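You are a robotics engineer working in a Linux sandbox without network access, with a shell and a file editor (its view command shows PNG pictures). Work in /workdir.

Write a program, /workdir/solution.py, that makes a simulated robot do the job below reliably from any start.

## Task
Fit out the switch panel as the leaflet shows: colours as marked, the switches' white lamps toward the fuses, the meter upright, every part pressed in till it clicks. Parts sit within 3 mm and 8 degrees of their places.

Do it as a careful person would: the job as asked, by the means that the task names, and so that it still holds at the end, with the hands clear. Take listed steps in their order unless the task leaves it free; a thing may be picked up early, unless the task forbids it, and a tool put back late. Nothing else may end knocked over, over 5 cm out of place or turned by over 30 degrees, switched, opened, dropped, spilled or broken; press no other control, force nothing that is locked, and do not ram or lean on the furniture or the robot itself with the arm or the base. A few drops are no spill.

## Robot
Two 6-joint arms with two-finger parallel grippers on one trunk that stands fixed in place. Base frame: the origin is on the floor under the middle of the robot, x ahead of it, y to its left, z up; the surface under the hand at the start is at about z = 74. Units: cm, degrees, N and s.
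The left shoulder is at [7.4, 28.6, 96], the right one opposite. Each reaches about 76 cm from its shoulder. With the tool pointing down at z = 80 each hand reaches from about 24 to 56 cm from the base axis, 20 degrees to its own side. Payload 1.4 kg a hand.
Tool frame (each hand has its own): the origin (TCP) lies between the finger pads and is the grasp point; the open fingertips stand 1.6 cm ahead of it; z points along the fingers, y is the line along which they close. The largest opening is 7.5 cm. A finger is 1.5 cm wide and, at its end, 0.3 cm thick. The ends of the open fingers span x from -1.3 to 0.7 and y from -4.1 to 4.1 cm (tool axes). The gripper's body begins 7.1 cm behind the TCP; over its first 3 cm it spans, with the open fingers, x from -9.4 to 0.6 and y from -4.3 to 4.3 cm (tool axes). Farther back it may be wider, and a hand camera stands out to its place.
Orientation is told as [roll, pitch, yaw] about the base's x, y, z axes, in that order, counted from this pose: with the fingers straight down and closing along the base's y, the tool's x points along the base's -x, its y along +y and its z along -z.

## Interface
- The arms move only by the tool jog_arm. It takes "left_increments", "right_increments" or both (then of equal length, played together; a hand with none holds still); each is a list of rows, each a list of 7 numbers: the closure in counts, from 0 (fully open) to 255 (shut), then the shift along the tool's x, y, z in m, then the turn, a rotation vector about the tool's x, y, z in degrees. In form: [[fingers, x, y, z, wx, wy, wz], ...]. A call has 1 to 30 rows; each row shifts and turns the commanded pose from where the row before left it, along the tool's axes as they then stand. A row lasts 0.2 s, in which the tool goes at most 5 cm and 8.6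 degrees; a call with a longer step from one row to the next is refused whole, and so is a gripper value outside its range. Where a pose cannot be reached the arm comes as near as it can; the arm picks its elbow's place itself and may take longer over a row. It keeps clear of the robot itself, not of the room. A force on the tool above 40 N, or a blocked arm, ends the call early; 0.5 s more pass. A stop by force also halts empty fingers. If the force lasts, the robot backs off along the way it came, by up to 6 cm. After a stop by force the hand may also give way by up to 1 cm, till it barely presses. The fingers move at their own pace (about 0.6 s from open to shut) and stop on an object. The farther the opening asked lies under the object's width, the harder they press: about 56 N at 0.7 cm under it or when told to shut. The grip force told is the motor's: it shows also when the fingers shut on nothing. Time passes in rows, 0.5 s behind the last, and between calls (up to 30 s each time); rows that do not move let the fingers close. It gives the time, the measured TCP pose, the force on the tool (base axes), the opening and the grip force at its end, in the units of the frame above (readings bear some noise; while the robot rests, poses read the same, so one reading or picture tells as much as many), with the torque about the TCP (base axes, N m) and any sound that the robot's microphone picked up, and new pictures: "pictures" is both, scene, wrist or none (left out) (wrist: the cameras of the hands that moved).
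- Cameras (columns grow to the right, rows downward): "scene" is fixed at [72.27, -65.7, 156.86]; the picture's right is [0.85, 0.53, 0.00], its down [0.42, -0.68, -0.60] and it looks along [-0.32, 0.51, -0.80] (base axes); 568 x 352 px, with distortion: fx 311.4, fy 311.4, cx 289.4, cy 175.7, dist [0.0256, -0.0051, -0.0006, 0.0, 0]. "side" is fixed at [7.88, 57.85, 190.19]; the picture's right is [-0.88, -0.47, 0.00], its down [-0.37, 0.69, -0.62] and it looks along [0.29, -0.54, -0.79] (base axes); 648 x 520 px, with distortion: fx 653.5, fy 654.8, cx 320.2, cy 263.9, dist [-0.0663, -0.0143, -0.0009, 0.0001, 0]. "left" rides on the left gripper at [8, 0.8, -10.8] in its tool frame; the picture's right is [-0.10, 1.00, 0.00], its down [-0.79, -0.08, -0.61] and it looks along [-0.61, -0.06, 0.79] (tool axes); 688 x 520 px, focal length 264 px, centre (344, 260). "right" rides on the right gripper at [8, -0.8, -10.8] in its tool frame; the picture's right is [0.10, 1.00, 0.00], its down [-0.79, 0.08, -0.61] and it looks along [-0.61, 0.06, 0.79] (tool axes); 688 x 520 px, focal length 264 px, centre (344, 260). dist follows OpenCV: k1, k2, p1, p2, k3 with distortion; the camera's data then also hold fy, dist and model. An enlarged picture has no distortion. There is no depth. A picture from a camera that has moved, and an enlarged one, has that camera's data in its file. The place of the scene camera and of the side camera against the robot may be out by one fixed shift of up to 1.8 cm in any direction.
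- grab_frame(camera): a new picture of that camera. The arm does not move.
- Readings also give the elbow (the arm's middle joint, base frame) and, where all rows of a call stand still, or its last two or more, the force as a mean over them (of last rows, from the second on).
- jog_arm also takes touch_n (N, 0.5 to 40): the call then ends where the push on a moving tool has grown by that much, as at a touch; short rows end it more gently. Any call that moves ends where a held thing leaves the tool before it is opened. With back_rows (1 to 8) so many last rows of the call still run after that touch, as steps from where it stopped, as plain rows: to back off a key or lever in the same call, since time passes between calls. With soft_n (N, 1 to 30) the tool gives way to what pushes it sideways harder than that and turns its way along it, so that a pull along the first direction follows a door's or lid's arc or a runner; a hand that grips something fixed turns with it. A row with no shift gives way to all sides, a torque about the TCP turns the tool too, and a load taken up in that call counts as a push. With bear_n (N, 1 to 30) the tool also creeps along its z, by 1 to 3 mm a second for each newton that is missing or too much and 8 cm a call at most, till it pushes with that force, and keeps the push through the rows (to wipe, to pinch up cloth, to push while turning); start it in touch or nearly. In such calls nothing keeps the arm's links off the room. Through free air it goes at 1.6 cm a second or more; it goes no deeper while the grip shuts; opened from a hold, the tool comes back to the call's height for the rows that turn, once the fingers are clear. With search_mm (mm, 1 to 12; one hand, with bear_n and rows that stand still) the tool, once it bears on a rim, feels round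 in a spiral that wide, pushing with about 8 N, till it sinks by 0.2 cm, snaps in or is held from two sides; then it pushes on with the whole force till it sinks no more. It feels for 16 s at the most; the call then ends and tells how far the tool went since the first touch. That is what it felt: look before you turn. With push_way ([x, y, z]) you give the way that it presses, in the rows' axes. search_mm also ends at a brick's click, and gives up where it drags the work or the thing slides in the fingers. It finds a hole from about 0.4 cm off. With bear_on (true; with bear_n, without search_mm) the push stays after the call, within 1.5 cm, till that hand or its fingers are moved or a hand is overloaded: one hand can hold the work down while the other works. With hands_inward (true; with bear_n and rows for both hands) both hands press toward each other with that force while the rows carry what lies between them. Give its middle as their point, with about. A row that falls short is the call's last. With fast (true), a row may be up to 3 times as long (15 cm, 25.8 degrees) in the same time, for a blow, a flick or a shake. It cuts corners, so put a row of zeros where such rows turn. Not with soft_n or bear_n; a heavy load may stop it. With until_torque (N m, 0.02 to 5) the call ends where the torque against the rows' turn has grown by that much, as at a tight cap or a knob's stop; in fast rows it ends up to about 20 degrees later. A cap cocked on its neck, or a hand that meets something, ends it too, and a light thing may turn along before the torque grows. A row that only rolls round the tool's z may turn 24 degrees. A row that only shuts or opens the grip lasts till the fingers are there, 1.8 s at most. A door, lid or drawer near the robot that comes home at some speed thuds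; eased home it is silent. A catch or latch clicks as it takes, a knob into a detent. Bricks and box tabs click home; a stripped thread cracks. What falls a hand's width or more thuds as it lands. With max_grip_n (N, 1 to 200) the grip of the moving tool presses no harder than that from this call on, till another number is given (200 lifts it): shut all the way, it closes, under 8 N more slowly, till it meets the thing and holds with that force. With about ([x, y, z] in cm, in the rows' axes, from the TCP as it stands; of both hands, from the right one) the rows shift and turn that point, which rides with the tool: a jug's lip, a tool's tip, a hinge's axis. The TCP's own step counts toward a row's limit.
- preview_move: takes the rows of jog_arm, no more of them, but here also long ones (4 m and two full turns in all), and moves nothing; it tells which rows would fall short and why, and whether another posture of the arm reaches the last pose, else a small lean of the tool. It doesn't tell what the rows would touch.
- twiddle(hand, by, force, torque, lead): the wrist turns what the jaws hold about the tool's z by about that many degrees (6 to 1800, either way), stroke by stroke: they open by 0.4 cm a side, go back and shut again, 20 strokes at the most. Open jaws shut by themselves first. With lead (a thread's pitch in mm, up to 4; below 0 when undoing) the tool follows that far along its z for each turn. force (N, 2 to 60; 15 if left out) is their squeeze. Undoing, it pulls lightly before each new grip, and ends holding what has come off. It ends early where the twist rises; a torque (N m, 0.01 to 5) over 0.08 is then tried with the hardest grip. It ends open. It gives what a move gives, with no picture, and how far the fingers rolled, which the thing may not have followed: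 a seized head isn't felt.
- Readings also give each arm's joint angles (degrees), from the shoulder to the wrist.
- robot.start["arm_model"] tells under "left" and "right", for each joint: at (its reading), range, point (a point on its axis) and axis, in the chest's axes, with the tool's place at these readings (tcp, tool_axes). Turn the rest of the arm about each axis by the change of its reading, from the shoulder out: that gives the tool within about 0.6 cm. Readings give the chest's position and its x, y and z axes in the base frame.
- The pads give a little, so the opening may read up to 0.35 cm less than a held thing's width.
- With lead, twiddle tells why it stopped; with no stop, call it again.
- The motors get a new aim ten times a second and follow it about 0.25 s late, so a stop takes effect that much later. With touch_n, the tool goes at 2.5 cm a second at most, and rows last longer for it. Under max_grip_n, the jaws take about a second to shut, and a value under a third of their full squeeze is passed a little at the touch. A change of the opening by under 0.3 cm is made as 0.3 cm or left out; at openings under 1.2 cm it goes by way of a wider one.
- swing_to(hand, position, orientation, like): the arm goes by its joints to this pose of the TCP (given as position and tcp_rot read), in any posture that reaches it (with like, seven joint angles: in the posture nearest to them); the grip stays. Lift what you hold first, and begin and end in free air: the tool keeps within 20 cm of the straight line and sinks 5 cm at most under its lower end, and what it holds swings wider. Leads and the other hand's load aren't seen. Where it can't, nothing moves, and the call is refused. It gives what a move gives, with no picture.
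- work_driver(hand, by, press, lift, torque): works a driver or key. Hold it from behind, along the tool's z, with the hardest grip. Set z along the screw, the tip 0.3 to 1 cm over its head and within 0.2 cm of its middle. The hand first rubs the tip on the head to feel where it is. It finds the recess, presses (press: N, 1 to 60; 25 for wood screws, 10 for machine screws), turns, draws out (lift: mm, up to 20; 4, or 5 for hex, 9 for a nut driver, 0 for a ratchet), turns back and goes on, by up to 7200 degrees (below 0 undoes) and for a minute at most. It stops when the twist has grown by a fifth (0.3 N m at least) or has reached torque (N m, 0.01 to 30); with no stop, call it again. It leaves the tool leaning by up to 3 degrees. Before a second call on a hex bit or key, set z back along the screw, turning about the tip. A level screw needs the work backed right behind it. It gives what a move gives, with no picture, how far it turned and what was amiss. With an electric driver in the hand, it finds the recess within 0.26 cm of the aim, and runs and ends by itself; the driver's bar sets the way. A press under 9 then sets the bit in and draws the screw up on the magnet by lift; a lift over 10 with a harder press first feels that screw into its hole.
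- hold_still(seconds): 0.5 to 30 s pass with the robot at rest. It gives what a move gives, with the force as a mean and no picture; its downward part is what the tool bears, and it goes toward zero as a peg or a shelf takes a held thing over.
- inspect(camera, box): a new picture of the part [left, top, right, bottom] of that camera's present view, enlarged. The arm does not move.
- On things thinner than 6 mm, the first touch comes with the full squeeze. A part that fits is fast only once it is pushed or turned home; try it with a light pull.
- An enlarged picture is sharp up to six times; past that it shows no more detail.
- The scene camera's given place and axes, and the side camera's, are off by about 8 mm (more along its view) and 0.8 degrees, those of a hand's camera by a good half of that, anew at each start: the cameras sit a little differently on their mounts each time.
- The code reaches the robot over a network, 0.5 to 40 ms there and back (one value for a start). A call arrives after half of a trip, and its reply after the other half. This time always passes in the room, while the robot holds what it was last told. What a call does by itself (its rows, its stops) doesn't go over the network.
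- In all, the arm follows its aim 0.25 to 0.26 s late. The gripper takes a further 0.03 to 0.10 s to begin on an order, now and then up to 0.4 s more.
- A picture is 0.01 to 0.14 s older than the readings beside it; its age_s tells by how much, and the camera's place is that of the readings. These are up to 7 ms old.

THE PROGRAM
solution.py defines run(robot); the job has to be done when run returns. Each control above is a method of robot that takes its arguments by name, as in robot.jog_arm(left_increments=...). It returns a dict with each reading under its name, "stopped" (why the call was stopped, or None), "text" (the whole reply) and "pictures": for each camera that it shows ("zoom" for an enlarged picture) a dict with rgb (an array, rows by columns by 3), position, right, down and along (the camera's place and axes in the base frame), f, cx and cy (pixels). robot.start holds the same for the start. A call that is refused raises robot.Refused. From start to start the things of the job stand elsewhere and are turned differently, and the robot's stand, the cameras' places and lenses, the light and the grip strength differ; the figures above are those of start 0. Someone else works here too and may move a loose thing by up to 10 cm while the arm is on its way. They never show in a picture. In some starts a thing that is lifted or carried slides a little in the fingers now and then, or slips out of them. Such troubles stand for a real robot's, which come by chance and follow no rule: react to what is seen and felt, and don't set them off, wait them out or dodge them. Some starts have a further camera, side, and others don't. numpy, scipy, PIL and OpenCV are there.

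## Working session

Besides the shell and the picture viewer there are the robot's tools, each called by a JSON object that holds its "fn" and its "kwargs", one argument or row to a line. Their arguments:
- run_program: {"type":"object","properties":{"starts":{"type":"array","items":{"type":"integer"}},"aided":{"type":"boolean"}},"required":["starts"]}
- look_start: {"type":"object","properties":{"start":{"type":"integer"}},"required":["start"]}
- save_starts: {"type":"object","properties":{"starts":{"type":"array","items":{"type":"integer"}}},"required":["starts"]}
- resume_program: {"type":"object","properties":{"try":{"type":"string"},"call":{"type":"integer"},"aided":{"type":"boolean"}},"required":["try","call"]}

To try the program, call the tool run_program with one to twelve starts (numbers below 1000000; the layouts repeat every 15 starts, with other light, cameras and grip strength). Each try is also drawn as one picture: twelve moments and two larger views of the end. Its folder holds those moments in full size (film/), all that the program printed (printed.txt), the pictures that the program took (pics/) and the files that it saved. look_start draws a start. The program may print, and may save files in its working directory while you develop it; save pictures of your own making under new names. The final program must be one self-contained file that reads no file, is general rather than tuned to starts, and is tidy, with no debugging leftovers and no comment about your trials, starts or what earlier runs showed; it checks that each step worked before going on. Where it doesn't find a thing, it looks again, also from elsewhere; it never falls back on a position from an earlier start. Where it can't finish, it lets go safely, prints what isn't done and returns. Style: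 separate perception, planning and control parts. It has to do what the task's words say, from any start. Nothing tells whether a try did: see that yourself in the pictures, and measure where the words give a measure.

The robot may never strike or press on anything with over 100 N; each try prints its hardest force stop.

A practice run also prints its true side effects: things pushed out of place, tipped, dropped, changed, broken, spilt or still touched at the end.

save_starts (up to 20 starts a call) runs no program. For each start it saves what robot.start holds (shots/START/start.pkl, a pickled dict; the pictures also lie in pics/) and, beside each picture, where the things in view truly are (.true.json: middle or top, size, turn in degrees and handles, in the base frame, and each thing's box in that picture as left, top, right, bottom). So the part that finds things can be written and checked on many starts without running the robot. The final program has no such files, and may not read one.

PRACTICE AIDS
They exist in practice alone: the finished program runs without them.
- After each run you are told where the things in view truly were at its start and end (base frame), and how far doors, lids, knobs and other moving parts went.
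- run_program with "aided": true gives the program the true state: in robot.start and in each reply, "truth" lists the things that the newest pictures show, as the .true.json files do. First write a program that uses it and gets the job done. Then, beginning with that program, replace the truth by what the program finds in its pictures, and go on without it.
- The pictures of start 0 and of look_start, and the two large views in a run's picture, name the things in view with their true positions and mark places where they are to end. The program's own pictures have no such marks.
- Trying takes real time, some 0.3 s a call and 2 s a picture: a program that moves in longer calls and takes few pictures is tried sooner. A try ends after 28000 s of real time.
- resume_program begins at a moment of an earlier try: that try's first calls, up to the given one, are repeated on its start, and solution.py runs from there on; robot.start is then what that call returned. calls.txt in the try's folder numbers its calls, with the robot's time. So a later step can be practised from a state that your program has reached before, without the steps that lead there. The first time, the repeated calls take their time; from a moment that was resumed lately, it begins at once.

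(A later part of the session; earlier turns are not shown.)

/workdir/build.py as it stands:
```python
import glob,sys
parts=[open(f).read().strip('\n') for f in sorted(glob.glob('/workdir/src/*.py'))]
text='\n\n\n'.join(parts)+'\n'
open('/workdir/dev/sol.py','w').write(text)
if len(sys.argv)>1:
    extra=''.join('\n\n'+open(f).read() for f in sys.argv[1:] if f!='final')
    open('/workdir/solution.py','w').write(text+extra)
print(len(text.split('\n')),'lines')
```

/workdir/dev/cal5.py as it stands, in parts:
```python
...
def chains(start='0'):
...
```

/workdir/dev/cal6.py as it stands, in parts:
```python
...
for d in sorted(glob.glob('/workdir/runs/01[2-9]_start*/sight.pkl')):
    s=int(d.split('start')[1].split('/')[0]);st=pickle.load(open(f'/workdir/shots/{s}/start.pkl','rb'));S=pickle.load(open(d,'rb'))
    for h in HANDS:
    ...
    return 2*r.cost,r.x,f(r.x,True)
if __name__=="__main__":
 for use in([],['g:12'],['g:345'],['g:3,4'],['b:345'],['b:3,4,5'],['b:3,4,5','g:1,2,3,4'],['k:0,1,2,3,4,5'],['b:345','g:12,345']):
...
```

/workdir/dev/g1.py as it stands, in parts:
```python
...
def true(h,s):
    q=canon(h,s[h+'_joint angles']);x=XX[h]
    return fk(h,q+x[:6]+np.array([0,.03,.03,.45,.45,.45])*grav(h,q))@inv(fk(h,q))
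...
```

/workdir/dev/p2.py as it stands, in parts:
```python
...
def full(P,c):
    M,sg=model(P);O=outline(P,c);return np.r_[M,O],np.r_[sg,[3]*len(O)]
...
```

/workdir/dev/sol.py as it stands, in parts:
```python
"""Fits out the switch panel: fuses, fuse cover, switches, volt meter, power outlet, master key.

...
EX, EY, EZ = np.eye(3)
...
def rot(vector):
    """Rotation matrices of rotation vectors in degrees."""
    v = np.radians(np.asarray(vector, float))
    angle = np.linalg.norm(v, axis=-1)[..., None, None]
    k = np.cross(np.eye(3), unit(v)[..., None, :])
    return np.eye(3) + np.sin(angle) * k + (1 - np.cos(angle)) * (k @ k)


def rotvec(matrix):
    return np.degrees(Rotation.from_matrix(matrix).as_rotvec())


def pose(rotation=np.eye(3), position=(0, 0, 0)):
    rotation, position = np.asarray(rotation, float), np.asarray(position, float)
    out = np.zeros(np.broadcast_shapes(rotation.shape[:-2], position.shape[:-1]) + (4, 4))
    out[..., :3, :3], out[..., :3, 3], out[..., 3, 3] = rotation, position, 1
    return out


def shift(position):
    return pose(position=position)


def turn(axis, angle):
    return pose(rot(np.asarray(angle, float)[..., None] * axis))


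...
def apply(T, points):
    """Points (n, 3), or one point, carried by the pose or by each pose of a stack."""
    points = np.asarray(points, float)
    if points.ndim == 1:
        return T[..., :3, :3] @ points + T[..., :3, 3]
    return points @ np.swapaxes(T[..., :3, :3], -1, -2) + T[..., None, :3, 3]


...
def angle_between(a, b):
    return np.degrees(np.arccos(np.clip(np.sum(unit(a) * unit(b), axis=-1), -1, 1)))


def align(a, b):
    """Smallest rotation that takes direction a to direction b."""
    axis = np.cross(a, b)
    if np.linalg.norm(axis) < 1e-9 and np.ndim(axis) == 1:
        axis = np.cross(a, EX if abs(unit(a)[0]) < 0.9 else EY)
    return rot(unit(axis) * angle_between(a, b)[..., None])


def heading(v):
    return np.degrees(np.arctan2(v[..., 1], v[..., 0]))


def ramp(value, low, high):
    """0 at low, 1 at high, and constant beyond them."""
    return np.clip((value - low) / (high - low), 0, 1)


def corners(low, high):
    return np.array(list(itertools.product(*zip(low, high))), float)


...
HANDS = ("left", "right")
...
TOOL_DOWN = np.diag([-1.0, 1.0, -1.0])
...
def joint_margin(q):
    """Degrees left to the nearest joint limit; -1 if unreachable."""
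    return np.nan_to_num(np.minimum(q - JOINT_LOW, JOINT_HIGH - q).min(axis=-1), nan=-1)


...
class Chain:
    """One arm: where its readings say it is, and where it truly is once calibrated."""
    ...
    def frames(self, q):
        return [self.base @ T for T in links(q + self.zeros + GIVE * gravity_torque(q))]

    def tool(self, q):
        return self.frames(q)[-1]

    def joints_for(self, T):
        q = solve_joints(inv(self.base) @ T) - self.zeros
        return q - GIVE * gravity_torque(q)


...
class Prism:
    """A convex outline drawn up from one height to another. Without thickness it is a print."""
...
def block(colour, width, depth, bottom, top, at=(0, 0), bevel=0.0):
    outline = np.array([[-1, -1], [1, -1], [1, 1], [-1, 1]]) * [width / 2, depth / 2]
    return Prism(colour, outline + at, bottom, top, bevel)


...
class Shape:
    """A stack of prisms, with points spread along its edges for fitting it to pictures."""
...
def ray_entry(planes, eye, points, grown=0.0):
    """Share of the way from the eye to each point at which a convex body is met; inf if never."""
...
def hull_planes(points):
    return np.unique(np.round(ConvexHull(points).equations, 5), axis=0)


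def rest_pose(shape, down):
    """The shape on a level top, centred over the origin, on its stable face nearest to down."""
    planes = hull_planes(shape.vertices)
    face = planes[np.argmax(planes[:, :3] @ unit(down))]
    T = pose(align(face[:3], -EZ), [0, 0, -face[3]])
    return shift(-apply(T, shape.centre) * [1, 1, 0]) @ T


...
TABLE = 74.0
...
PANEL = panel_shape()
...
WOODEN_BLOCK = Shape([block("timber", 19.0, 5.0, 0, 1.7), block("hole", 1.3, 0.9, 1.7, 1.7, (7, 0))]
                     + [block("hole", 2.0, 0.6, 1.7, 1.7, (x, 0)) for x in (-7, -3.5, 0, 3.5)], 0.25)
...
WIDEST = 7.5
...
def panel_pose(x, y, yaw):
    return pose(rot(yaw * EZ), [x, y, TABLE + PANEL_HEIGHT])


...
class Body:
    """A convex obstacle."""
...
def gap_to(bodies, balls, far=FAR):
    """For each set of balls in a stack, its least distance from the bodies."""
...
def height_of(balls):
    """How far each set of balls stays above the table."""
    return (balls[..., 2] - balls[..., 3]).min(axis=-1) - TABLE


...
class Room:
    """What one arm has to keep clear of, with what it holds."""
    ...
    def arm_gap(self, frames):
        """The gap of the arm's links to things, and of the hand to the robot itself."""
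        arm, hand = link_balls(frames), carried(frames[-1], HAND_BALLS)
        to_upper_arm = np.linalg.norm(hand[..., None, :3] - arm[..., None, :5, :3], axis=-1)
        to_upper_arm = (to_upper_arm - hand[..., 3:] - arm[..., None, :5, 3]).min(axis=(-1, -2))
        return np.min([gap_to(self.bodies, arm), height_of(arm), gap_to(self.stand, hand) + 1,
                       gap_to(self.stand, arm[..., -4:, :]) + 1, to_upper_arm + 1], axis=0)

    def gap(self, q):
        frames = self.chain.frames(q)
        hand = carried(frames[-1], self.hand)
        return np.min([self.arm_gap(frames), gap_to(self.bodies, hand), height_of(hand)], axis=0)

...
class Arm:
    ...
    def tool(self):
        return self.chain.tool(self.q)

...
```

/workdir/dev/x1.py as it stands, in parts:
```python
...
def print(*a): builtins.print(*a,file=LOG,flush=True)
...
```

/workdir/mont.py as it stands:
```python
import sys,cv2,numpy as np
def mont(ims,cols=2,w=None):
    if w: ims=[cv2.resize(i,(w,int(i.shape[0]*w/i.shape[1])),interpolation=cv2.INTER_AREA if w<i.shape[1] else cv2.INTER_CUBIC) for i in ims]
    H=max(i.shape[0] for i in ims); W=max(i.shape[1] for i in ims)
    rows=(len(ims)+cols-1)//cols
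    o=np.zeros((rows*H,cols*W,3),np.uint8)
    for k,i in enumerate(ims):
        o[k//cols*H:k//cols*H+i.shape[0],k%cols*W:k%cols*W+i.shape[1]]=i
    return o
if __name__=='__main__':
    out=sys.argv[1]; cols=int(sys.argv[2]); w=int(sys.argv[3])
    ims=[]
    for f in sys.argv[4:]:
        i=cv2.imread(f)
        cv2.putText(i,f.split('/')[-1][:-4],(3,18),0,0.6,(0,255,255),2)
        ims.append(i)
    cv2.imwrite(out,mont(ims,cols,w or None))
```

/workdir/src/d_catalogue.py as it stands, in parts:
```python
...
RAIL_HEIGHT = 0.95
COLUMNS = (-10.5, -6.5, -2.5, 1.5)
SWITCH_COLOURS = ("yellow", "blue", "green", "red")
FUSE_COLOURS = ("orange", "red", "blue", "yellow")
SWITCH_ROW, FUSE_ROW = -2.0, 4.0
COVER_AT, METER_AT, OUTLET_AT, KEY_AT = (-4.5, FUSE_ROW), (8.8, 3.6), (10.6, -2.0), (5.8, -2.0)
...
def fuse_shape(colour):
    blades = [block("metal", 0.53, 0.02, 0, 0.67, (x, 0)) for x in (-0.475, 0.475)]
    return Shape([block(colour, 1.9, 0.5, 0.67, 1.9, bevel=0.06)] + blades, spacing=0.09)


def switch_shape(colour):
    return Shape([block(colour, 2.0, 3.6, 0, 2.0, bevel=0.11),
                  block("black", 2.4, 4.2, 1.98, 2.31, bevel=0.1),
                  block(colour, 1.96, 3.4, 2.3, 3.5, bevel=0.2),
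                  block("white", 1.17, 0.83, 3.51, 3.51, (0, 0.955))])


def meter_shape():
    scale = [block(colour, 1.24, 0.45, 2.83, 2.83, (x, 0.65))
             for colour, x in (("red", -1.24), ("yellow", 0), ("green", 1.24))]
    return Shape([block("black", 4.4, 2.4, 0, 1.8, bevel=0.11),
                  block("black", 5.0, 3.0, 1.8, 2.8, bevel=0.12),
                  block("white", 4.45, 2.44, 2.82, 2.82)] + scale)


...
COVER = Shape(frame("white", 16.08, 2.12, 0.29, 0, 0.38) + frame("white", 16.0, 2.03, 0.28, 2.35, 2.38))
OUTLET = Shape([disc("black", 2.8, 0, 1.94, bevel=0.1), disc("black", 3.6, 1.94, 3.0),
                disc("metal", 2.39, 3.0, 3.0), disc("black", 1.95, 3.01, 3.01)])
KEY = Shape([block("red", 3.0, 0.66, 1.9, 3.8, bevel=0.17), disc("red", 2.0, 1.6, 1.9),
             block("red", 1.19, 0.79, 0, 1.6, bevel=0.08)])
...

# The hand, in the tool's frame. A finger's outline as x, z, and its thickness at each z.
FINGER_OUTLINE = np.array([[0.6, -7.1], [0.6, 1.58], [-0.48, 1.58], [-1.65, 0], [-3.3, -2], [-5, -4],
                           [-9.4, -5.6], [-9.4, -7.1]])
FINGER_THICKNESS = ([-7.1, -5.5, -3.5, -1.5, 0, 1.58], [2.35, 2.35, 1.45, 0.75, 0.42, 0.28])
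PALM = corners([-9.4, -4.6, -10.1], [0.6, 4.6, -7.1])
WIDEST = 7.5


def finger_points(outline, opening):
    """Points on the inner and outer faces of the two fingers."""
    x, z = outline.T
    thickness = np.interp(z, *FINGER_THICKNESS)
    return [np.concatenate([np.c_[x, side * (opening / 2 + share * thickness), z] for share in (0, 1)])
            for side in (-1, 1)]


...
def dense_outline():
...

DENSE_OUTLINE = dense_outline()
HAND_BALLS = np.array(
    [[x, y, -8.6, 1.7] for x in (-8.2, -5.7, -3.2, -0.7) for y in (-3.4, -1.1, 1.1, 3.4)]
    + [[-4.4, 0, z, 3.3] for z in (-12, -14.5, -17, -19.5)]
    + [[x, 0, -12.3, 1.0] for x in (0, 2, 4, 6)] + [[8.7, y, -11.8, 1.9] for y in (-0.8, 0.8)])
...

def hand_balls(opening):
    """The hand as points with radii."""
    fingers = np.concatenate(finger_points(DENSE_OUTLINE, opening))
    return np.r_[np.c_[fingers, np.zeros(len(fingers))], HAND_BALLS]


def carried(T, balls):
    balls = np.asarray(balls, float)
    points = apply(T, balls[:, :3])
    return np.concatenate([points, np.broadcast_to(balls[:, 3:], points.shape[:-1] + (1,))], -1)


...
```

```bash
cd /workdir && python3 - <<'E'
s=open('src/d_catalogue.py').read()
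i=s.index('\n\n# The hand, in the tool')
kinds='''
LEAFLET = Shape([Prism("white", [[-9.65, 0], [9.65, 0], [0, 26.5]], -21, 21)], spacing=0.8)


class Kind:
    """A part: its shape, how it may lie, and where and how it goes into the panel.

    rests are the directions that may point down; on the first few, steady, it may be set down.
    jaws are its axes along which it can be gripped, and turns the turns that leave it alike.
    It starts to go in at the height mouth, is home depth lower, and its fit is plug wide.
    """

    def __init__(self, name, shape, at, mouth, depth, plug, rests, steady, jaws, turns=(0, 180),
                 solids=None, squeeze=30, over=False):
        self.name, self.shape, self.colour = name, shape, shape.prisms[0].colour
        self.mouth, self.depth, self.plug = shift([*at, mouth]), depth, np.array(plug)
        self.seat = self.mouth @ shift(-depth * EZ)
        self.rests = [rest_pose(shape, down) for down in rests]
        self.steady = self.rests[:steady]
        self.jaws, self.turns = jaws, turn(EZ, np.array(turns))
        self.marked = len(turns) == 1
        self.solids, self.squeeze = solids or shape.solids, squeeze
        self.over = over        # it goes over a rail instead of into a hole
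        self.hull = hull_planes(shape.vertices)
        self.corners = shape.vertices[ConvexHull(shape.vertices).vertices]


FUSES = [Kind(colour + " fuse", fuse_shape(colour), (x, FUSE_ROW), RAIL_HEIGHT, 0.8, (1.9, 0.5),
              [EY, EX, EZ], 1, (EX, EY)) for colour, x in zip(FUSE_COLOURS, COLUMNS)]
FUSE_COVER = Kind("fuse cover", COVER, COVER_AT, RAIL_HEIGHT, RAIL_HEIGHT, (15.4, 1.4),
                  [-EZ, EY, EZ], 2, (EY, EZ), solids=[block("white", 16.0, 2.06, 0, 2.38)],
                  squeeze=15, over=True)
SWITCHES = [Kind(colour + " switch", switch_shape(colour), (x, SWITCH_ROW), 0, 1.98, (2.0, 3.6),
                 [-EZ, (1, 0, -0.1), (-1, 0, -0.1), (0, 1, -0.15), (0, -1, -0.15), EZ], 3,
                 (EX, EY, EZ), turns=(0,)) for colour, x in zip(SWITCH_COLOURS, COLUMNS)]
VOLT_METER = Kind("volt meter", meter_shape(), METER_AT, 0, 1.8, (4.4, 2.4),
                  [-EZ, (0, 1, -0.15), (0, -1, -0.15), (1, 0, -0.15), (-1, 0, -0.15), EZ], 3,
                  (EX, EY, EZ), turns=(0,))
POWER_OUTLET = Kind("power outlet", OUTLET, OUTLET_AT, 0, 1.94, (2.8, 2.8),
                    [-EZ, (0, 1, -0.2), EZ], 2, (EX,), turns=range(0, 360, 20))
MASTER_KEY = Kind("master key", KEY, KEY_AT, 0, 1.6, (1.2, 0.8),
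                  [(0, 1, 0.35), (0, 1, -0.35), EX, EZ, -EZ], 1, (EX, EY))
PARTS = [*FUSES, FUSE_COVER, *SWITCHES, VOLT_METER, POWER_OUTLET, MASTER_KEY]   # the leaflet's order
'''
s=s[:i]+kinds+s[i:]
s=s.replace('''def hand_balls(opening):
    """The hand as points with radii."""
    fingers = np.concatenate(finger_points(DENSE_OUTLINE, opening))
    return np.r_[np.c_[fingers, np.zeros(len(fingers))], HAND_BALLS]
''','''def hand_balls(opening):
    """The hand as points with radii, which allow for more doubt farther from the fingertips."""
    fingers = np.concatenate(finger_points(DENSE_OUTLINE, opening))
    balls = np.r_[np.c_[fingers, np.zeros(len(fingers))], HAND_BALLS]
    balls[:, 3] += 0.05 * np.maximum(np.linalg.norm((balls[:, :3] - TIP)[:, ::2], axis=1) - 0.6, 0)
    return balls
''').replace('WIDEST = 7.5\n','TIP = np.array([0.06, 0, 1.58])\nWIDEST = 7.5\n')
open('src/d_catalogue.py','w').write(s)
E
cat > src/g2_grasps.py <<'E'
# =============================================================================================
# Planning: grasps
# =============================================================================================

PAD = Prism("black", [[0.6, -0.3], [0.6, 1.58], [-0.48, 1.58], [-1.87, -0.3]], 0, 1).planes[:4]
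JAW_ROOM = 0.6          # how far each finger stands off a part before it is gripped
HELD_DEPTH = 0.6        # share of its way into the panel that a part goes while it is held


def profile(kind, axis):
    """Cells that cover the part as seen along an axis, and where it begins and ends at each."""
    shape = kind.shape
    lines = [[0.0] if along else np.linspace(low, high, 2 * int(max((high - low) / 0.13, 12)) + 1)[1::2]
             for along, low, high in zip(axis, shape.low, shape.high)]
    cells = np.array(list(itertools.product(*lines)))
    low, high = (side * 1e4 * (1 - np.min([ray_entry(solid.planes, side * 1e4 * axis, cells)
                                           for solid in kind.solids], axis=0)) for side in (-1, 1))
    area = np.prod([line[1] - line[0] for line in lines if len(line) > 1])
    inside = np.isfinite(low)
    return cells[inside], low[inside], high[inside], area


def pinches(kind, axis):
    """For each way of turning the hand about the axis: tool poses on the part, widths and flaws."""
    cells, low, high, area = profile(kind, axis)
    lines = [[0.0] if along else np.linspace(first - 0.3, last + 0.3, 15)
             for along, first, last in zip(axis, kind.shape.low, kind.shape.high)]
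    tips = np.array(list(itertools.product(*lines)))
    for side, angle in itertools.product((1, -1), np.arange(0, 360, 6)):
        R = rot(angle * axis) @ align(EY, side * axis)
        normals = R[:, ::2] @ PAD[:, :2].T
        outside = ((cells @ normals).T[:, None].astype(np.float32)
                   - (tips @ normals - PAD[:, :2] @ TIP[::2] - PAD[:, 3]).T[..., None].astype(np.float32)
                   ).max(axis=0)
        width = np.where(outside < 0.14, high - low, 0).max(axis=1)
        touched = (outside < -0.06) & (high - low > width[:, None] - 0.03)
        count = touched.sum(axis=1)
        good = count * area > 0.1
        touched, count = touched[good], count[good, None]
        middle = touched @ (cells + np.outer(low + high, axis) / 2) / count
        poses = pose(R, tips[good] + np.outer(middle @ axis, axis) - R @ TIP)
        flaws = (1.5 * ramp(np.sqrt(count[:, 0] * area), 0.9, 0.3)
                 + 0.1 * np.linalg.norm(middle - kind.shape.centre, axis=1))
        for stretch in np.unique(np.round(middle[:, 0] / 5)):
            chosen = np.round(middle[:, 0] / 5) == stretch
            yield poses[chosen], width[good][chosen], flaws[chosen]


class Grasps:
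    """The useful grasps of a kind of part: the tool's pose on it, the width, the opening, a cost."""

    known = {}

    def __init__(self, kind):
        entered = shift(-HELD_DEPTH * kind.depth * EZ - 0.25 * EZ)
        floors = np.array([T[2] for T in kind.rests + [entered]])
        pairs = [(i, j) for i in range(len(kind.rests))
                 for j in [*range(len(kind.steady)), len(kind.rests)]]
        rows = []
        for axis in kind.jaws:
            span = (kind.shape.high - kind.shape.low) @ axis
            balls = hand_balls(span + 2 * JAW_ROOM)
            for poses, widths, flaws in pinches(kind, axis):
                placed = carried(poses, balls)
                heights = placed[..., :3] @ floors[:, :3].T + floors[:, 3] - placed[..., 3:]
                heights = np.c_[heights[:, :, :-1].min(axis=1),
                                heights[:, np.linalg.norm(balls[:, :3] - TIP, axis=1) < 6, -1].min(axis=1)]
                costs = np.where(heights > 0.02, cramped(heights), np.inf)
                totals = np.array([flaws + costs[:, i] + costs[:, j] for i, j in pairs])
                for k in set(totals.argmin(axis=1)[np.isfinite(totals.min(axis=1))]):
                    rows.append((poses[k], widths[k], span + 2 * JAW_ROOM, flaws[k]))
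        self.poses, self.widths, self.openings, self.costs = map(np.array, zip(*rows))

    @classmethod
    def of(cls, kind):
        key = kind.shape.vertices.tobytes()
        if key not in cls.known:
            cls.known[key] = cls(kind)
        return cls.known[key]


def cramped(gap):
    """The cost of leaving only this gap."""
    return 0.4 * ramp(gap, 0.4, 0)
E
python3 build.py && cat > dev/t2.py <<'E'
from dv import *
for k in PARTS[3:6]+PARTS[9:]:
    t=time.time();g=Grasps.of(k);print(k.name,len(g.poses),round(time.time()-t,1),np.unique(g.widths.round(1),return_counts=True),np.percentile(g.costs,[0,25,50,100]),[round(float(angle_between(r[:3,2],EZ))) for r in k.rests])
E
cd dev && python3 t2.py
```

```text
1202 lines
yellow fuse 52 0.7 (array([0.5, 1.9]), array([13, 39])) [0.07 0.77 1.   1.48] [90, 90, 180]
fuse cover 452 5.3 (array([2.1, 2.4]), array([286, 166])) [0.03 0.27 0.34 2.25] [0, 90, 180]
yellow switch 284 2.7 (array([2. , 3.4, 3.5, 3.6, 4.2]), array([70, 78, 80, 54,  2])) [0.03 0.09 0.13 1.47] [0, 84, 84, 81, 81, 180]
volt meter 372 3.2 (array([2.8, 3. , 4.4, 5. ]), array([ 92, 102,  28, 150])) [0.04 0.08 0.1  1.31] [0, 81, 81, 81, 81, 180]
power outlet 113 0.8 (array([2.8, 3.6]), array([21, 92])) [0.33 0.73 0.73 1.58] [0, 78, 180]
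master key 168 1.1 (array([0.7, 1.2, 3. ]), array([59, 33, 76])) [0.07 0.1  0.13 1.38] [109, 69, 90, 180, 0]
```

```bash
cd /workdir && cat > src/g3_transfers.py <<'E'
# =============================================================================================
# Planning: from where a part lies to its place, by way of the table where one grasp won't do
# =============================================================================================


class Scene:
    """What is known of the bench: the panel, the parts in it and beside it, and the other things."""

    def __init__(self, panel):
        self.panel = panel
        self.loose = {}         # kind: pose
        self.fitted = {}        # kind: pose in the panel's frame
        self.others = {}        # shape: pose

    def bodies(self, without=None):
        parts = {**self.loose, **{kind: self.panel @ T for kind, T in self.fitted.items()}}
        solids = [(self.panel, solid) for solid in PANEL.solids]
        solids += [(T, shape.solids[0]) for shape, T in self.others.items()]
        return ([Body(T, solid.planes, solid.vertices) for T, solid in solids]
                + [Body(T, kind.hull, kind.corners) for kind, T in parts.items() if kind is not without])


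class Transfer:
    """One carry: the hand, its pose on the part, and the part's pose before and after."""

    def __init__(self, hand, grasps, number, start, goal, final):
        self.hand, self.start, self.goal, self.final = hand, start, goal, final
        self.grasp = grasps.poses[number]
        self.width, self.opening = grasps.widths[number], grasps.openings[number]


def tilt_of(tool):
    return angle_between(tool[..., :3, 2], -EZ)


def posture_cost(q, tool):
    return ramp(joint_margin(q), 25, 2) + 0.5 * (tilt_of(tool) / 45) ** 2


def hold_costs(chain, bodies, grasps, poses, margin=2.0):
    """For each pose of the part and each grasp, the cost of holding it so; inf if impossible."""
    room = Room(chain, bodies, WIDEST)
    balls = np.array([carried(T, np.r_[hand_balls(opening), hand_balls(width)[:-len(HAND_BALLS)]])
                      for T, opening, width in zip(grasps.poses, grasps.openings, grasps.widths)])
    heights = np.array([(balls[..., :3] @ T[2, :3] + T[2, 3] - balls[..., 3]).min(axis=1) - TABLE
                        for T in poses])
    costs = np.full(heights.shape, np.inf)
    place, grasp = np.nonzero(heights > 0.01)
    tools = poses[place] @ grasps.poses[grasp]
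    q = chain.joints_for(tools)
    reached = np.nonzero(joint_margin(q) > margin)[0]
    for chunk in np.array_split(reached, len(reached) // 400 + 1):
        at = place[chunk], grasp[chunk]
        hand = np.concatenate([apply(poses[at[0]], balls[at[1], :, :3]), balls[at[1], :, 3:]], axis=-1)
        gap = np.min([heights[at], gap_to(bodies, hand, far=0.5),
                      room.arm_gap(chain.frames(q[chunk])) - 1], axis=0)
        costs[at] = np.where(gap > 0.01, cramped(gap) + posture_cost(q[chunk], tools[chunk]), np.inf)
    return costs


def free_spots(chains, bodies, radius):
    """Places to set a part down: one before each arm, and one between them."""
    feet = [chain.base[:3, 3] for chain in chains]
    offsets = np.array(list(itertools.product(range(-10, 17), range(-14, 15), [0])), float)
    spots = []
    for foot in [*feet, np.mean(feet, axis=0)]:
        places = np.array([foot[0] + 31, 0.9 * foot[1], TABLE]) + offsets
        space = gap_to(bodies, np.c_[places + 0.4 * EZ, np.full(len(places), radius)][:, None])
        best = np.argmax(space - 0.2 * np.linalg.norm(offsets, axis=1) - 99 * (space < 1))
        if space[best] >= 1:
            spots.append(places[best])
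    return spots


def next_transfer(chains, scene, kind, doubts=()):
    """The first carry of the cheapest way to the part's place, or None if there is no way.

    A part with a mark goes in only from an upright stand, where the mark was in plain sight.
    doubts are earlier transfers that failed; grasps like theirs cost more.
    """
    grasps, bodies = Grasps.of(kind), scene.bodies(without=kind)

    def costs_at(poses, **options):
        return np.concatenate([hold_costs(chain, bodies, grasps, poses, **options) for chain in chains], 1)

    starts = scene.loose[kind] @ kind.turns
    stages = np.array([shift(spot) @ turn(EZ, yaw) @ rest
                       for spot in free_spots(chains, bodies, kind.shape.radius)
                       for rest in kind.steady for yaw in range(0, 360, 18)]).reshape(-1, 4, 4)
    poses = np.r_[starts, stages]
    holds = costs_at(poses)
    for doubt in doubts:
        alike = np.linalg.norm(rotvec(grasps.poses[:, :3, :3] @ doubt.grasp[:3, :3].T), axis=1) < 15
        holds += 0.7 * np.concatenate([alike & (chain.hand == doubt.hand) for chain in chains])
    mouth = scene.panel @ kind.mouth
    entering = np.array([mouth @ shift(height * EZ) for height in (1.5, -HELD_DEPTH * kind.depth)])
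    inserts = costs_at(entering, margin=5).sum(axis=0)
    takes = holds + 1.5 + np.tile(grasps.costs, len(chains))
    direct = takes + inserts
    if kind.marked:
        direct[poses[:, 2, 2] < 0.9] = np.inf
    remaining, puts = direct.min(axis=1), holds[len(starts):]
    for _ in range(3):
        onward = (puts + remaining[len(starts):, None]).min(axis=0, initial=np.inf)
        totals = np.minimum(direct, takes + onward)
        previous, remaining = remaining, totals.min(axis=1)
    start, way = np.unravel_index(totals[:len(starts)].argmin(), (len(starts), totals.shape[1]))
    if not np.isfinite(totals[start, way]):
        return None
    final = direct[start, way] == totals[start, way]
    goal = mouth if final else stages[np.argmin(puts[:, way] + previous[len(starts):])]
    arm, number = divmod(way, len(grasps.poses))
    return Transfer(chains[arm].hand, grasps, number, starts[start], goal, final)
E
python3 build.py && cat > dev/truth.py <<'E'
import json,glob,pickle
NAMES={**{f'{c} panel fuse':k for c,k in zip(FUSE_COLOURS,FUSES)},**{f'{c} panel switch':k for c,k in zip(SWITCH_COLOURS,SWITCHES)},'fuse cover':FUSE_COVER,'volt meter':VOLT_METER,'round power outlet':POWER_OUTLET,'master key':MASTER_KEY}
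def things(s):
    d={}
    for f in glob.glob(f'/workdir/shots/{s%15}/pics/*.true.json'):
        for t in json.load(open(f))['things']: d[t['name']]=t
    return d
E
cat > dev/t3.py <<'E'
from dv import *
exec(open('truth.py').read())
def true_scene(s,rng):
    d=things(s);p=d['switch panel'];sc=Scene(panel_pose(*p['centre'][:2],p['yaw']))
    for n,k in NAMES.items():
        if n not in d: print('missing',n);continue
        t=d[n];r=k.rests[1+rng.integers(2)] if 'switch' in n else k.rests[0]
        if 'switch' in n: T=turn(EZ,t['yaw']+90-heading(r[:3,1]))@r
        else: T=turn(EZ,t['yaw']-heading(r[:3,0]))@r
        sc.loose[k]=shift([*t['centre'][:2],TABLE])@T
    if 'fuse block' in d: t=d['fuse block'];sc.others[WOODEN_BLOCK]=pose(rot(t['yaw']*EZ),[*t['centre'][:2],TABLE])
    t=d.get('panel leaflet',dict(centre=[81,p['centre'][1]],yaw=-92));sc.others[LEAFLET]=pose(rot((t['yaw']+90)*EZ)@rot(90*EX),[*t['centre'][:2],TABLE])
    return sc
if __name__=='__main__':
  for s in map(int,sys.argv[1:]):
    st=pickle.load(open(f'/workdir/shots/{s}/start.pkl','rb'));ch=[Chain(st,h) for h in HANDS];sc=true_scene(s,np.random.default_rng(s));out=[];t=time.time()
    for k in PARTS:
        if k not in sc.loose: continue
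        txt=k.name[:3]+k.name.split()[1][:2]+':'
        for _ in range(6):
            tr=next_transfer(ch,sc,k)
            if tr is None: txt+=f' NONE{sc.loose[k][:2,3].round()}';break
            c=ch[HANDS.index(tr.hand)];a,b=tr.start@tr.grasp,tr.goal@tr.grasp
            txt+=f' {tr.hand[0]}{tilt_of(a):.0f}>{tilt_of(b):.0f}'
            if tr.final: txt+=f'!m{joint_margin(c.joints_for(b)):.0f}';break
            sc.loose[k]=tr.goal
        del sc.loose[k];sc.fitted[k]=k.seat;out.append(txt)
    print(s,sc.panel[:2,3],round(time.time()-t),' | '.join(out),flush=True)
E
cd dev && (OMP_NUM_THREADS=1 python3 t3.py 0 1 2 3 4 5 6 7 > /tmp/a.txt & OMP_NUM_THREADS=1 python3 t3.py 8 9 10 11 12 13 14 > /tmp/b.txt; wait; cat /tmp/a.txt /tmp/b.txt)
```

```text
1317 lines
0 [ 48.5 -10. ] 29 orafu: r24>24 r36>54!m55 | redfu: r48>48 l36>54!m53 | blufu: r24>66!m45 | yelfu: r6>6 r36>54!m56 | fusco: NONE[66. 18.] | yelsw: l6>6 l42>42 l12>12!m29 | blusw: r42>42 r12>12!m31 | gresw: l30>54 r6>6!m29 | redsw: l42>42 r42>42 r0>0!m28 | volme: r6>6!m27 | powou: r0>0!m31 | maske: NONE[ 53. -34.]
1 [ 48.5 -10. ] 14 orafu: r0>0 r36>54!m55 | redfu: r30>30 r36>54!m58 | blufu: r0>0 r36>54!m62 | yelfu: r36>36 r36>54!m56 | fusco: r36>36!m39 | yelsw: l30>54 l12>12!m27 | blusw: r42>42 r12>12!m31 | gresw: l48>36 r6>6!m29 | redsw: l6>6 r42>42 r0>0!m28 | volme: r12>12!m24 | powou: r0>0!m31 | maske: NONE[ 37. -26.]
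2 [ 48.5 -15. ] 12 orafu: r24>66!m49 | redfu: r0>0 r36>54!m61 | blufu: NONE[ 66. -18.] | yelfu: r36>54!m50 | fusco: NONE[63.  1.] | yelsw: l48>36 r12>12!m36 | blusw: l42>42 r6>6!m31 | gresw: NONE[ 64. -12.] | redsw: l42>42 r0>0!m32 | volme: r0>0!m26 | powou: r0>0!m32 | maske: NONE[ 64. -24.]
3 [ 48.5 -10. ] 15 orafu: r42>42 r36>54!m55 | redfu: r30>30 r36>54!m58 | blufu: r0>0 r36>54!m62 | yelfu: NONE[ 64. -34.] | fusco: l42>42!m30 | yelsw: r36>48 r12>12!m25 | blusw: l42>42 r12>12!m35 | gresw: l36>48 r6>6!m29 | redsw: l13>13 r42>42 r0>0!m28 | volme: r6>6!m28 | powou: r0>0!m31 | maske: NONE[ 64. -25.]
4 [53.5  5. ] 17 orafu: r24>66!m13 | redfu: r0>0 r30>60!m28 | blufu: NONE[ 75. -28.] | yelfu: NONE[ 71. -21.] | fusco: NONE[70. 16.] | yelsw: l6>6 l42>42 l12>12!m38 | blusw: l42>42 l36>48 l12>12!m34 | gresw: l13>13 l42>42 l12>12!m25 | redsw: l6>6 l42>42 l18>18!m28 | volme: r54>54!m27 | powou: r18>18!m34 | maske: NONE[ 61. -41.]
5 [48.5 10. ] 16 orafu: r6>6 l36>54!m46 | redfu: l18>18 l36>54!m50 | blufu: l0>0 l36>54!m55 | yelfu: NONE[ 76. -15.] | fusco: NONE[60. 44.] | yelsw: l36>48 l0>0!m29 | blusw: l42>42 l0>0!m32 | gresw: l25>25 l42>42 l0>0!m29 | redsw: l24>24 l36>48 l6>6!m31 | volme: l24>24!m31 | powou: r12>12!m29 | maske: NONE[60. -3.]
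6 [ 48.5 -15. ] 17 orafu: r30>30 l36>54!m53 | redfu: r36>54!m61 | blufu: NONE[ 65. -45.] | yelfu: NONE[ 69. -55.] | fusco: r54>54!m35 | yelsw: l30>30 r48>36 r12>12!m32 | blusw: l6>6 l42>42 r6>6!m31 | gresw: r30>30 r48>36 r0>0!m29 | redsw: l6>6 l42>42 r0>0!m32 | volme: r0>0!m27 | powou: r0>0!m32 | maske: NONE[ 36. -48.]
7 [48.5 -5. ] 13 orafu: r36>54!m52 | redfu: NONE[58. -1.] | blufu: NONE[ 66. -14.] | yelfu: r0>0 r36>54!m61 | fusco: NONE[60. 30.] | yelsw: l42>42 l6>6!m27 | blusw: NONE[66. -4.] | gresw: r36>48 r12>12!m29 | redsw: l13>13 r42>42 r6>6!m28 | volme: r30>30!m37 | powou: r0>0!m28 | maske: NONE[ 50. -32.]
8 [ 48.5 -15. ] 29 orafu: NONE[ 66. -17.] | redfu: r36>54!m61 | blufu: r6>6 r36>54!m55 | yelfu: r24>24 r36>54!m50 | fusco: NONE[62. 12.] | yelsw: l36>48 l24>24!m35 | blusw: l8>8 l36>48 r6>6!m31 | gresw: r48>36 r0>0!m29 | redsw: l42>42 r0>0!m27 | volme: l48>48 r0>0!m26 | powou: r0>0!m32 | maske: NONE[ 27. -27.]
9 [ 48.5 -15. ] 14 orafu: NONE[ 66. -15.] | redfu: r24>24 r36>54!m61 | blufu: r30>30 r36>54!m55 | yelfu: r36>54!m50 | fusco: l30>30 r18>18!m28 | yelsw: r36>48 r12>12!m36 | blusw: l42>42 r6>6!m31 | gresw: r42>42 r0>0!m29 | redsw: NONE[75.  4.] | volme: r0>0!m26 | powou: r0>0!m32 | maske: NONE[ 53. -49.]
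10 [ 48.5 -15. ] 13 orafu: NONE[ 77. -39.] | redfu: r42>42 l36>54!m49 | blufu: NONE[ 61. -23.] | yelfu: r0>0 r36>54!m50 | fusco: l48>48!m19 | yelsw: r42>42 r12>12!m36 | blusw: r36>36 l42>42 r6>6!m31 | gresw: NONE[62. -8.] | redsw: l42>42 r0>0!m32 | volme: r0>0!m27 | powou: r0>0!m32 | maske: NONE[ 43. -41.]
11 [ 48.5 -10. ] 18 orafu: r12>12 r36>54!m55 | redfu: r24>24 r36>54!m58 | blufu: r0>0 r36>54!m62 | yelfu: r30>30 r36>54!m56 | fusco: l42>42!m25 | yelsw: r36>36 l42>42 l12>12!m29 | blusw: l6>6 r42>42 r12>12!m35 | gresw: l6>6 r42>42 r6>6!m29 | redsw: l6>6 r42>42 r0>0!m28 | volme: r6>6!m28 | powou: r0>0!m31 | maske: NONE[ 41. -42.]
12 [48.5  0. ] 15 orafu: NONE[ 74. -24.] | redfu: r0>0 r36>54!m52 | blufu: r36>54!m54 | yelfu: r0>0 r36>54!m57 | fusco: l24>24!m25 | yelsw: l30>54 l6>6!m33 | blusw: l30>54 l6>6!m28 | gresw: l36>48 l12>12!m33 | redsw: l30>30 r42>42 r12>12!m32 | volme: NONE[64. -0.] | powou: r6>6!m34 | maske: NONE[58. -6.]
13 [ 48.5 -15. ] 16 orafu: NONE[ 64. -19.] | redfu: r0>0 r36>54!m61 | blufu: r30>60!m50 | yelfu: r30>30 r36>54!m50 | fusco: r48>48!m31 | yelsw: l6>6 r42>42 r12>12!m32 | blusw: l42>42 r6>6!m31 | gresw: l30>54 r0>0!m29 | redsw: l30>30 l42>42 r0>0!m27 | volme: r0>0!m26 | powou: r0>0!m32 | maske: NONE[ 67. -42.]
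14 [48.5 -5. ] 16 orafu: l36>54!m60 | redfu: NONE[60. -8.] | blufu: r0>0 r36>54!m57 | yelfu: r48>48 r36>54!m61 | fusco: l48>48!m42 | yelsw: l6>6 l42>42 l6>6!m27 | blusw: l42>42 l12>12!m32 | gresw: l30>30 l36>48 r12>12!m29 | redsw: l30>54 r6>6!m28 | volme: r36>36!m75 | powou: r0>0!m28 | maske: NONE[ 28. -36.]
```

```bash
cd /workdir && python3 - <<'E'
s=open('src/d_catalogue.py').read()
i=s.index('DENSE_OUTLINE = dense_outline()');j=s.index('def carried')
s=s[:i]+'''def doubted(balls):
    """Balls that allow for more doubt the farther they lie from the fingertips."""
    distance = np.linalg.norm((balls[:, :3] - TIP)[:, ::2], axis=1)
    return np.c_[balls[:, :3], balls[:, 3] + 0.04 * np.maximum(distance - 0.6, 0)]


FINGER_BALLS = doubted(np.array([[*point, 0] for points in finger_points(dense_outline(), 0)
                                 for point in points]))
HAND_BALLS = doubted(np.array(
    [[x, y, -8.6, 1.7] for x in (-8.2, -5.7, -3.2, -0.7) for y in (-3.4, -1.1, 1.1, 3.4)]
    + [[-4.4, 0, z, 3.3] for z in (-12, -14.5, -17, -19.5)]
    + [[x, 0, -12.3, 1.0] for x in (0, 2, 4, 6)]
    + [[*point, 0.3] for point in apply(pose(rot(-37.6 * EY), [8.7, 0, -11.8]),
                                        corners([-1, -1.9, -1], [1, 1.9, 1]))]))
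LINK_BALLS = {1: [[0, 0, z, 4.5] for z in (8, 14, 20, 26)],
              2: [[x, 0, 6, 4.2] for x in (0, 6, 12, 18, 24.5)],
              3: [[3.5, 0, 0, 4], [7.4, 0, 0, 3.8], [7.4, 0, 4, 3.6], [7.4, 0, 7, 3.6]]}


def hand_balls(opening):
    """The hand as points with radii, at one opening or at each of several."""
    sides = np.r_[np.repeat([-0.5, 0.5], len(FINGER_BALLS) // 2), np.zeros(len(HAND_BALLS))]
    return np.r_[FINGER_BALLS, HAND_BALLS] + np.multiply.outer(opening, np.outer(sides, [0, 1, 0, 0]))


'''+s[j:]
s=s.replace('''    balls = np.asarray(balls, float)
    points = apply(T, balls[:, :3])
    return np.concatenate([points, np.broadcast_to(balls[:, 3:], points.shape[:-1] + (1,))], -1)''','''    balls = np.asarray(balls, float)
    points = apply(T, balls[..., :3])
    return np.concatenate([points, np.broadcast_to(balls[..., 3:], points.shape[:-1] + (1,))], -1)''')
s=s.replace("[EY, EX, EZ], 1, (EX, EY)) for","[EY, EX, EZ], 1, (EX, EY)) for")
open('src/d_catalogue.py','w').write(s)

s=open('src/g2_grasps.py').read()
s=s.replace('np.arange(0, 360, 6)','np.arange(0, 360, 6 if kind.shape.radius > 2.7 else 3)')
open('src/g2_grasps.py','w').write(s)

s=open('src/g3_transfers.py').read()
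i=s.index('class Transfer');j=s.index('def free_spots')
s=s[:i]+'''class Transfer:
    """One carry: the hand, its pose on the part, and the part's pose before and after.

    Its purpose is to "fit" the part, to "turn" it over or round, or only to "fetch" it nearer.
    """

    def __init__(self, purpose, hand, grasp, width, opening, start, goal):
        self.purpose, self.hand, self.grasp = purpose, hand, grasp
        self.width, self.opening, self.start, self.goal = width, opening, start, goal


def tilt_of(tool):
    return angle_between(tool[..., :3, 2], -EZ)


def tool_costs(chain, bodies, tools, openings, margin=2.0):
    """The cost of having the tool at each pose with each of its openings; inf if impossible."""
    room, costs = Room(chain, bodies, WIDEST), np.full(len(tools), np.inf)
    q = chain.joints_for(tools)
    reached = np.nonzero(joint_margin(q) > margin)[0]
    for chunk in np.array_split(reached, len(reached) // 300 + 1) if len(reached) else ():
        hand = carried(tools[chunk], hand_balls(openings[chunk]).reshape(len(chunk), -1, 4))
        gap = np.min([height_of(hand), gap_to(bodies, hand, far=0.5),
                      room.arm_gap(chain.frames(q[chunk])) - 1], axis=0)
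        posture = ramp(joint_margin(q[chunk]), 25, 2) + 0.5 * (tilt_of(tools[chunk]) / 45) ** 2
        costs[chunk] = np.where(gap > 0.01, cramped(gap) + posture, np.inf)
    return costs


def hold_costs(chain, bodies, grasps, poses, margin=2.0):
    """For each pose of the part and each grasp, the cost of holding it so."""
    balls = carried(grasps.poses, hand_balls(grasps.openings))
    costs = np.full((len(poses), len(balls)), np.inf)
    place, grasp = np.nonzero([(balls[..., :3] @ T[2, :3] + T[2, 3] - balls[..., 3]).min(axis=1) > TABLE
                               for T in poses])
    costs[place, grasp] = tool_costs(chain, bodies, poses[place] @ grasps.poses[grasp],
                                     np.c_[grasps.openings, grasps.widths][grasp], margin)
    return costs


'''+s[j:]
s=s.replace('''    return Transfer(chains[arm].hand, grasps, number, starts[start], goal, final)
''','''    return Transfer("fit" if final else "turn", chains[arm].hand, grasps.poses[number],
                    grasps.widths[number], grasps.openings[number], starts[start], goal)


def loose_pinches(kind, start):
    """Tool poses, not square to the part, that would pinch it; their widths, openings and costs."""
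    inside = np.random.default_rng(0).uniform(kind.shape.low, kind.shape.high, (1500, 3))
    inside = inside[np.any([(inside @ s.planes[:, :3].T + s.planes[:, 3]).max(axis=1) < 0
                            for s in kind.solids], axis=0)]
    inside = apply(start, inside)
    height = np.ptp(inside[:, 2])
    count = 40000
    random = np.random.default_rng(1).uniform(size=(6, count))
    tools = (turn(EZ, 360 * random[0]) @ turn(EX, (2 * random[1] - 1) * min(8 * height, 20))
             @ turn(EY, 90 * random[2] - 52) @ pose(TOOL_DOWN))
    return inside, tools, random
''')
open('src/g3_transfers.py','w').write(s)
E
sed -i 's/tr.final/tr.purpose=="fit"/' dev/t3.py; python3 build.py; cd dev; python3 t2.py; python3 t3.py 0 1 5
```

```text
1341 lines
yellow fuse 104 1.3 (array([0.5, 1.9]), array([25, 79])) [0.07 0.75 0.98 1.48] [90, 90, 180]
fuse cover 454 5.3 (array([2.1, 2.4]), array([288, 166])) [0.03 0.27 0.33 2.25] [0, 90, 180]
yellow switch 296 2.7 (array([2. , 3.4, 3.5, 3.6]), array([72, 80, 88, 56])) [0.03 0.09 0.13 1.41] [0, 84, 84, 81, 81, 180]
volt meter 388 3.2 (array([2.8, 3. , 4.4, 5. ]), array([ 92, 110,  30, 156])) [0.04 0.08 0.09 1.49] [0, 81, 81, 81, 81, 180]
power outlet 227 1.5 (array([2.8, 3.6]), array([ 42, 185])) [0.28 0.73 0.73 1.58] [0, 78, 180]
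master key 348 2.2 (array([0.7, 1.2, 3. ]), array([120,  66, 162])) [0.07 0.1  0.13 1.62] [109, 69, 90, 180, 0]
0 [ 48.5 -10. ] 32 orafu: r24>24 r36>54!m55 | redfu: r51>51 l36>54!m53 | blufu: r27>63!m51 | yelfu: r21>69!m33 | fusco: NONE[66. 18.] | yelsw: l24>60 l12>12!m29 | blusw: r42>42 r12>12!m31 | gresw: l30>54 r6>6!m29 | redsw: l42>42 r42>42 r0>0!m28 | volme: r6>6!m27 | powou: r0>0!m31 | maske: NONE[ 53. -34.]
1 [ 48.5 -10. ] 16 orafu: r0>0 r36>54!m55 | redfu: r33>33 r36>54!m58 | blufu: r0>0 r36>54!m62 | yelfu: r36>36 r36>54!m56 | fusco: r42>42!m40 | yelsw: l24>60 l12>12!m29 | blusw: r42>42 r12>12!m31 | gresw: l54>30 r6>6!m29 | redsw: l6>6 r42>42 r0>0!m28 | volme: r12>12!m24 | powou: r0>0!m31 | maske: NONE[ 37. -26.]
5 [48.5 10. ] 18 orafu: r6>6 l36>54!m46 | redfu: l18>18 l36>54!m50 | blufu: l0>0 l36>54!m55 | yelfu: NONE[ 76. -15.] | fusco: NONE[60. 44.] | yelsw: l36>48 l0>0!m29 | blusw: l42>42 l0>0!m32 | gresw: l25>25 l42>42 l0>0!m29 | redsw: l24>24 l36>48 l6>6!m31 | volme: l24>24!m31 | powou: r12>12!m29 | maske: NONE[60. -3.]
```

```bash
cd /workdir/dev && cat > t4.py <<'E'
from t3 import *
s=1;st=pickle.load(open(f'/workdir/shots/{s}/start.pkl','rb'));ch=[Chain(st,h) for h in HANDS];sc=true_scene(s,np.random.default_rng(s))
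k=MASTER_KEY;g=Grasps.of(k);r=shift([0,0,TABLE])@k.rests[0]
b=carried(g.poses,hand_balls(g.openings));h=height_of(carried(r,b));sc.loose={};sc.fitted={x:x.seat for x in PARTS[:-1]}
mouth=sc.panel@k.mouth;E=mouth@shift(-HELD_DEPTH*k.depth*EZ)
ins=hold_costs(ch[1],sc.bodies(),g,E[None],5)[0]
for i in np.argsort(-tilt_of(r@g.poses)):
    if h[i]>0 and tilt_of(r@g.poses[i])>33 and g.widths[i]>2.5 and tilt_of(g.poses[i])<80: print(i,round(tilt_of(r@g.poses[i])),round((r@g.poses[i])[2,0],1),round(tilt_of(g.poses[i])),apply(g.poses[i],TIP),h[i].round(2),ins[i].round(2),height_of(carried(E,b[i])).round(2),gap_to(sc.bodies(),carried(E,b[i])).round(2),ch[1].joints_for(E@g.poses[i]).round())
E
python3 t4.py
```

```text
48 52 -0.8 57 [0.   0.   2.53] 0.09 inf 0.89 0.53 [  32.   43.  148.  -65.   26. -161.]
47 52 -0.8 57 [0.   0.19 2.21] 0.02 inf 0.58 0.21 [  32.   44.  148.  -65.   26. -161.]
50 49 -0.8 60 [0.   0.19 2.84] 0.04 inf 0.63 0.49 [  32.   46.  148.  -71.   27. -163.]
52 49 -0.8 60 [0.   0.37 2.21] 0.08 inf 0.0 -0.04 [  32.   48.  148.  -72.   27. -163.]
54 46 -0.7 63 [0.   0.19 2.84] 0.06 inf 0.06 0.34 [  32.   50.  148.  -78.   29. -164.]
58 43 -0.7 66 [0.   0.37 2.21] 0.12 inf -1.12 -0.53 [  32.   56.  147.  -85.   29. -166.]
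60 43 -0.7 66 [0.   0.   3.16] 0.15 inf -0.18 0.41 [  33.   53.  148.  -84.   30. -165.]
62 40 -0.6 69 [0.   0.37 2.53] 0.03 inf -1.34 -0.46 [  33.   59.  146.  -91.   30. -167.]
64 40 -0.6 69 [0.   0.   3.47] 0.07 inf -0.4 0.41 [  33.   56.  148.  -90.   31. -167.]
160 37 0.6 72 [0.   0.37 1.9 ] 0.09 inf -1.57 0.43 [ 30.  39. 147. -77.  28.  10.]
65 37 -0.6 72 [0.   0.37 2.53] 0.06 inf -1.86 -0.69 [  33.   63.  145.  -97.   31. -169.]
159 37 0.6 72 [0.   0.19 2.21] 0.17 inf -1.26 0.55 [ 30.  38. 148. -77.  28.  10.]
163 34 0.6 75 [0.   0.37 2.21] 0.18 inf -2.09 0.53 [ 30.  42. 148. -84.  29.   9.]
162 34 0.6 75 [0.   0.19 2.21] 0.36 inf -2.09 0.53 [ 30.  42. 148. -84.  29.   9.]
```

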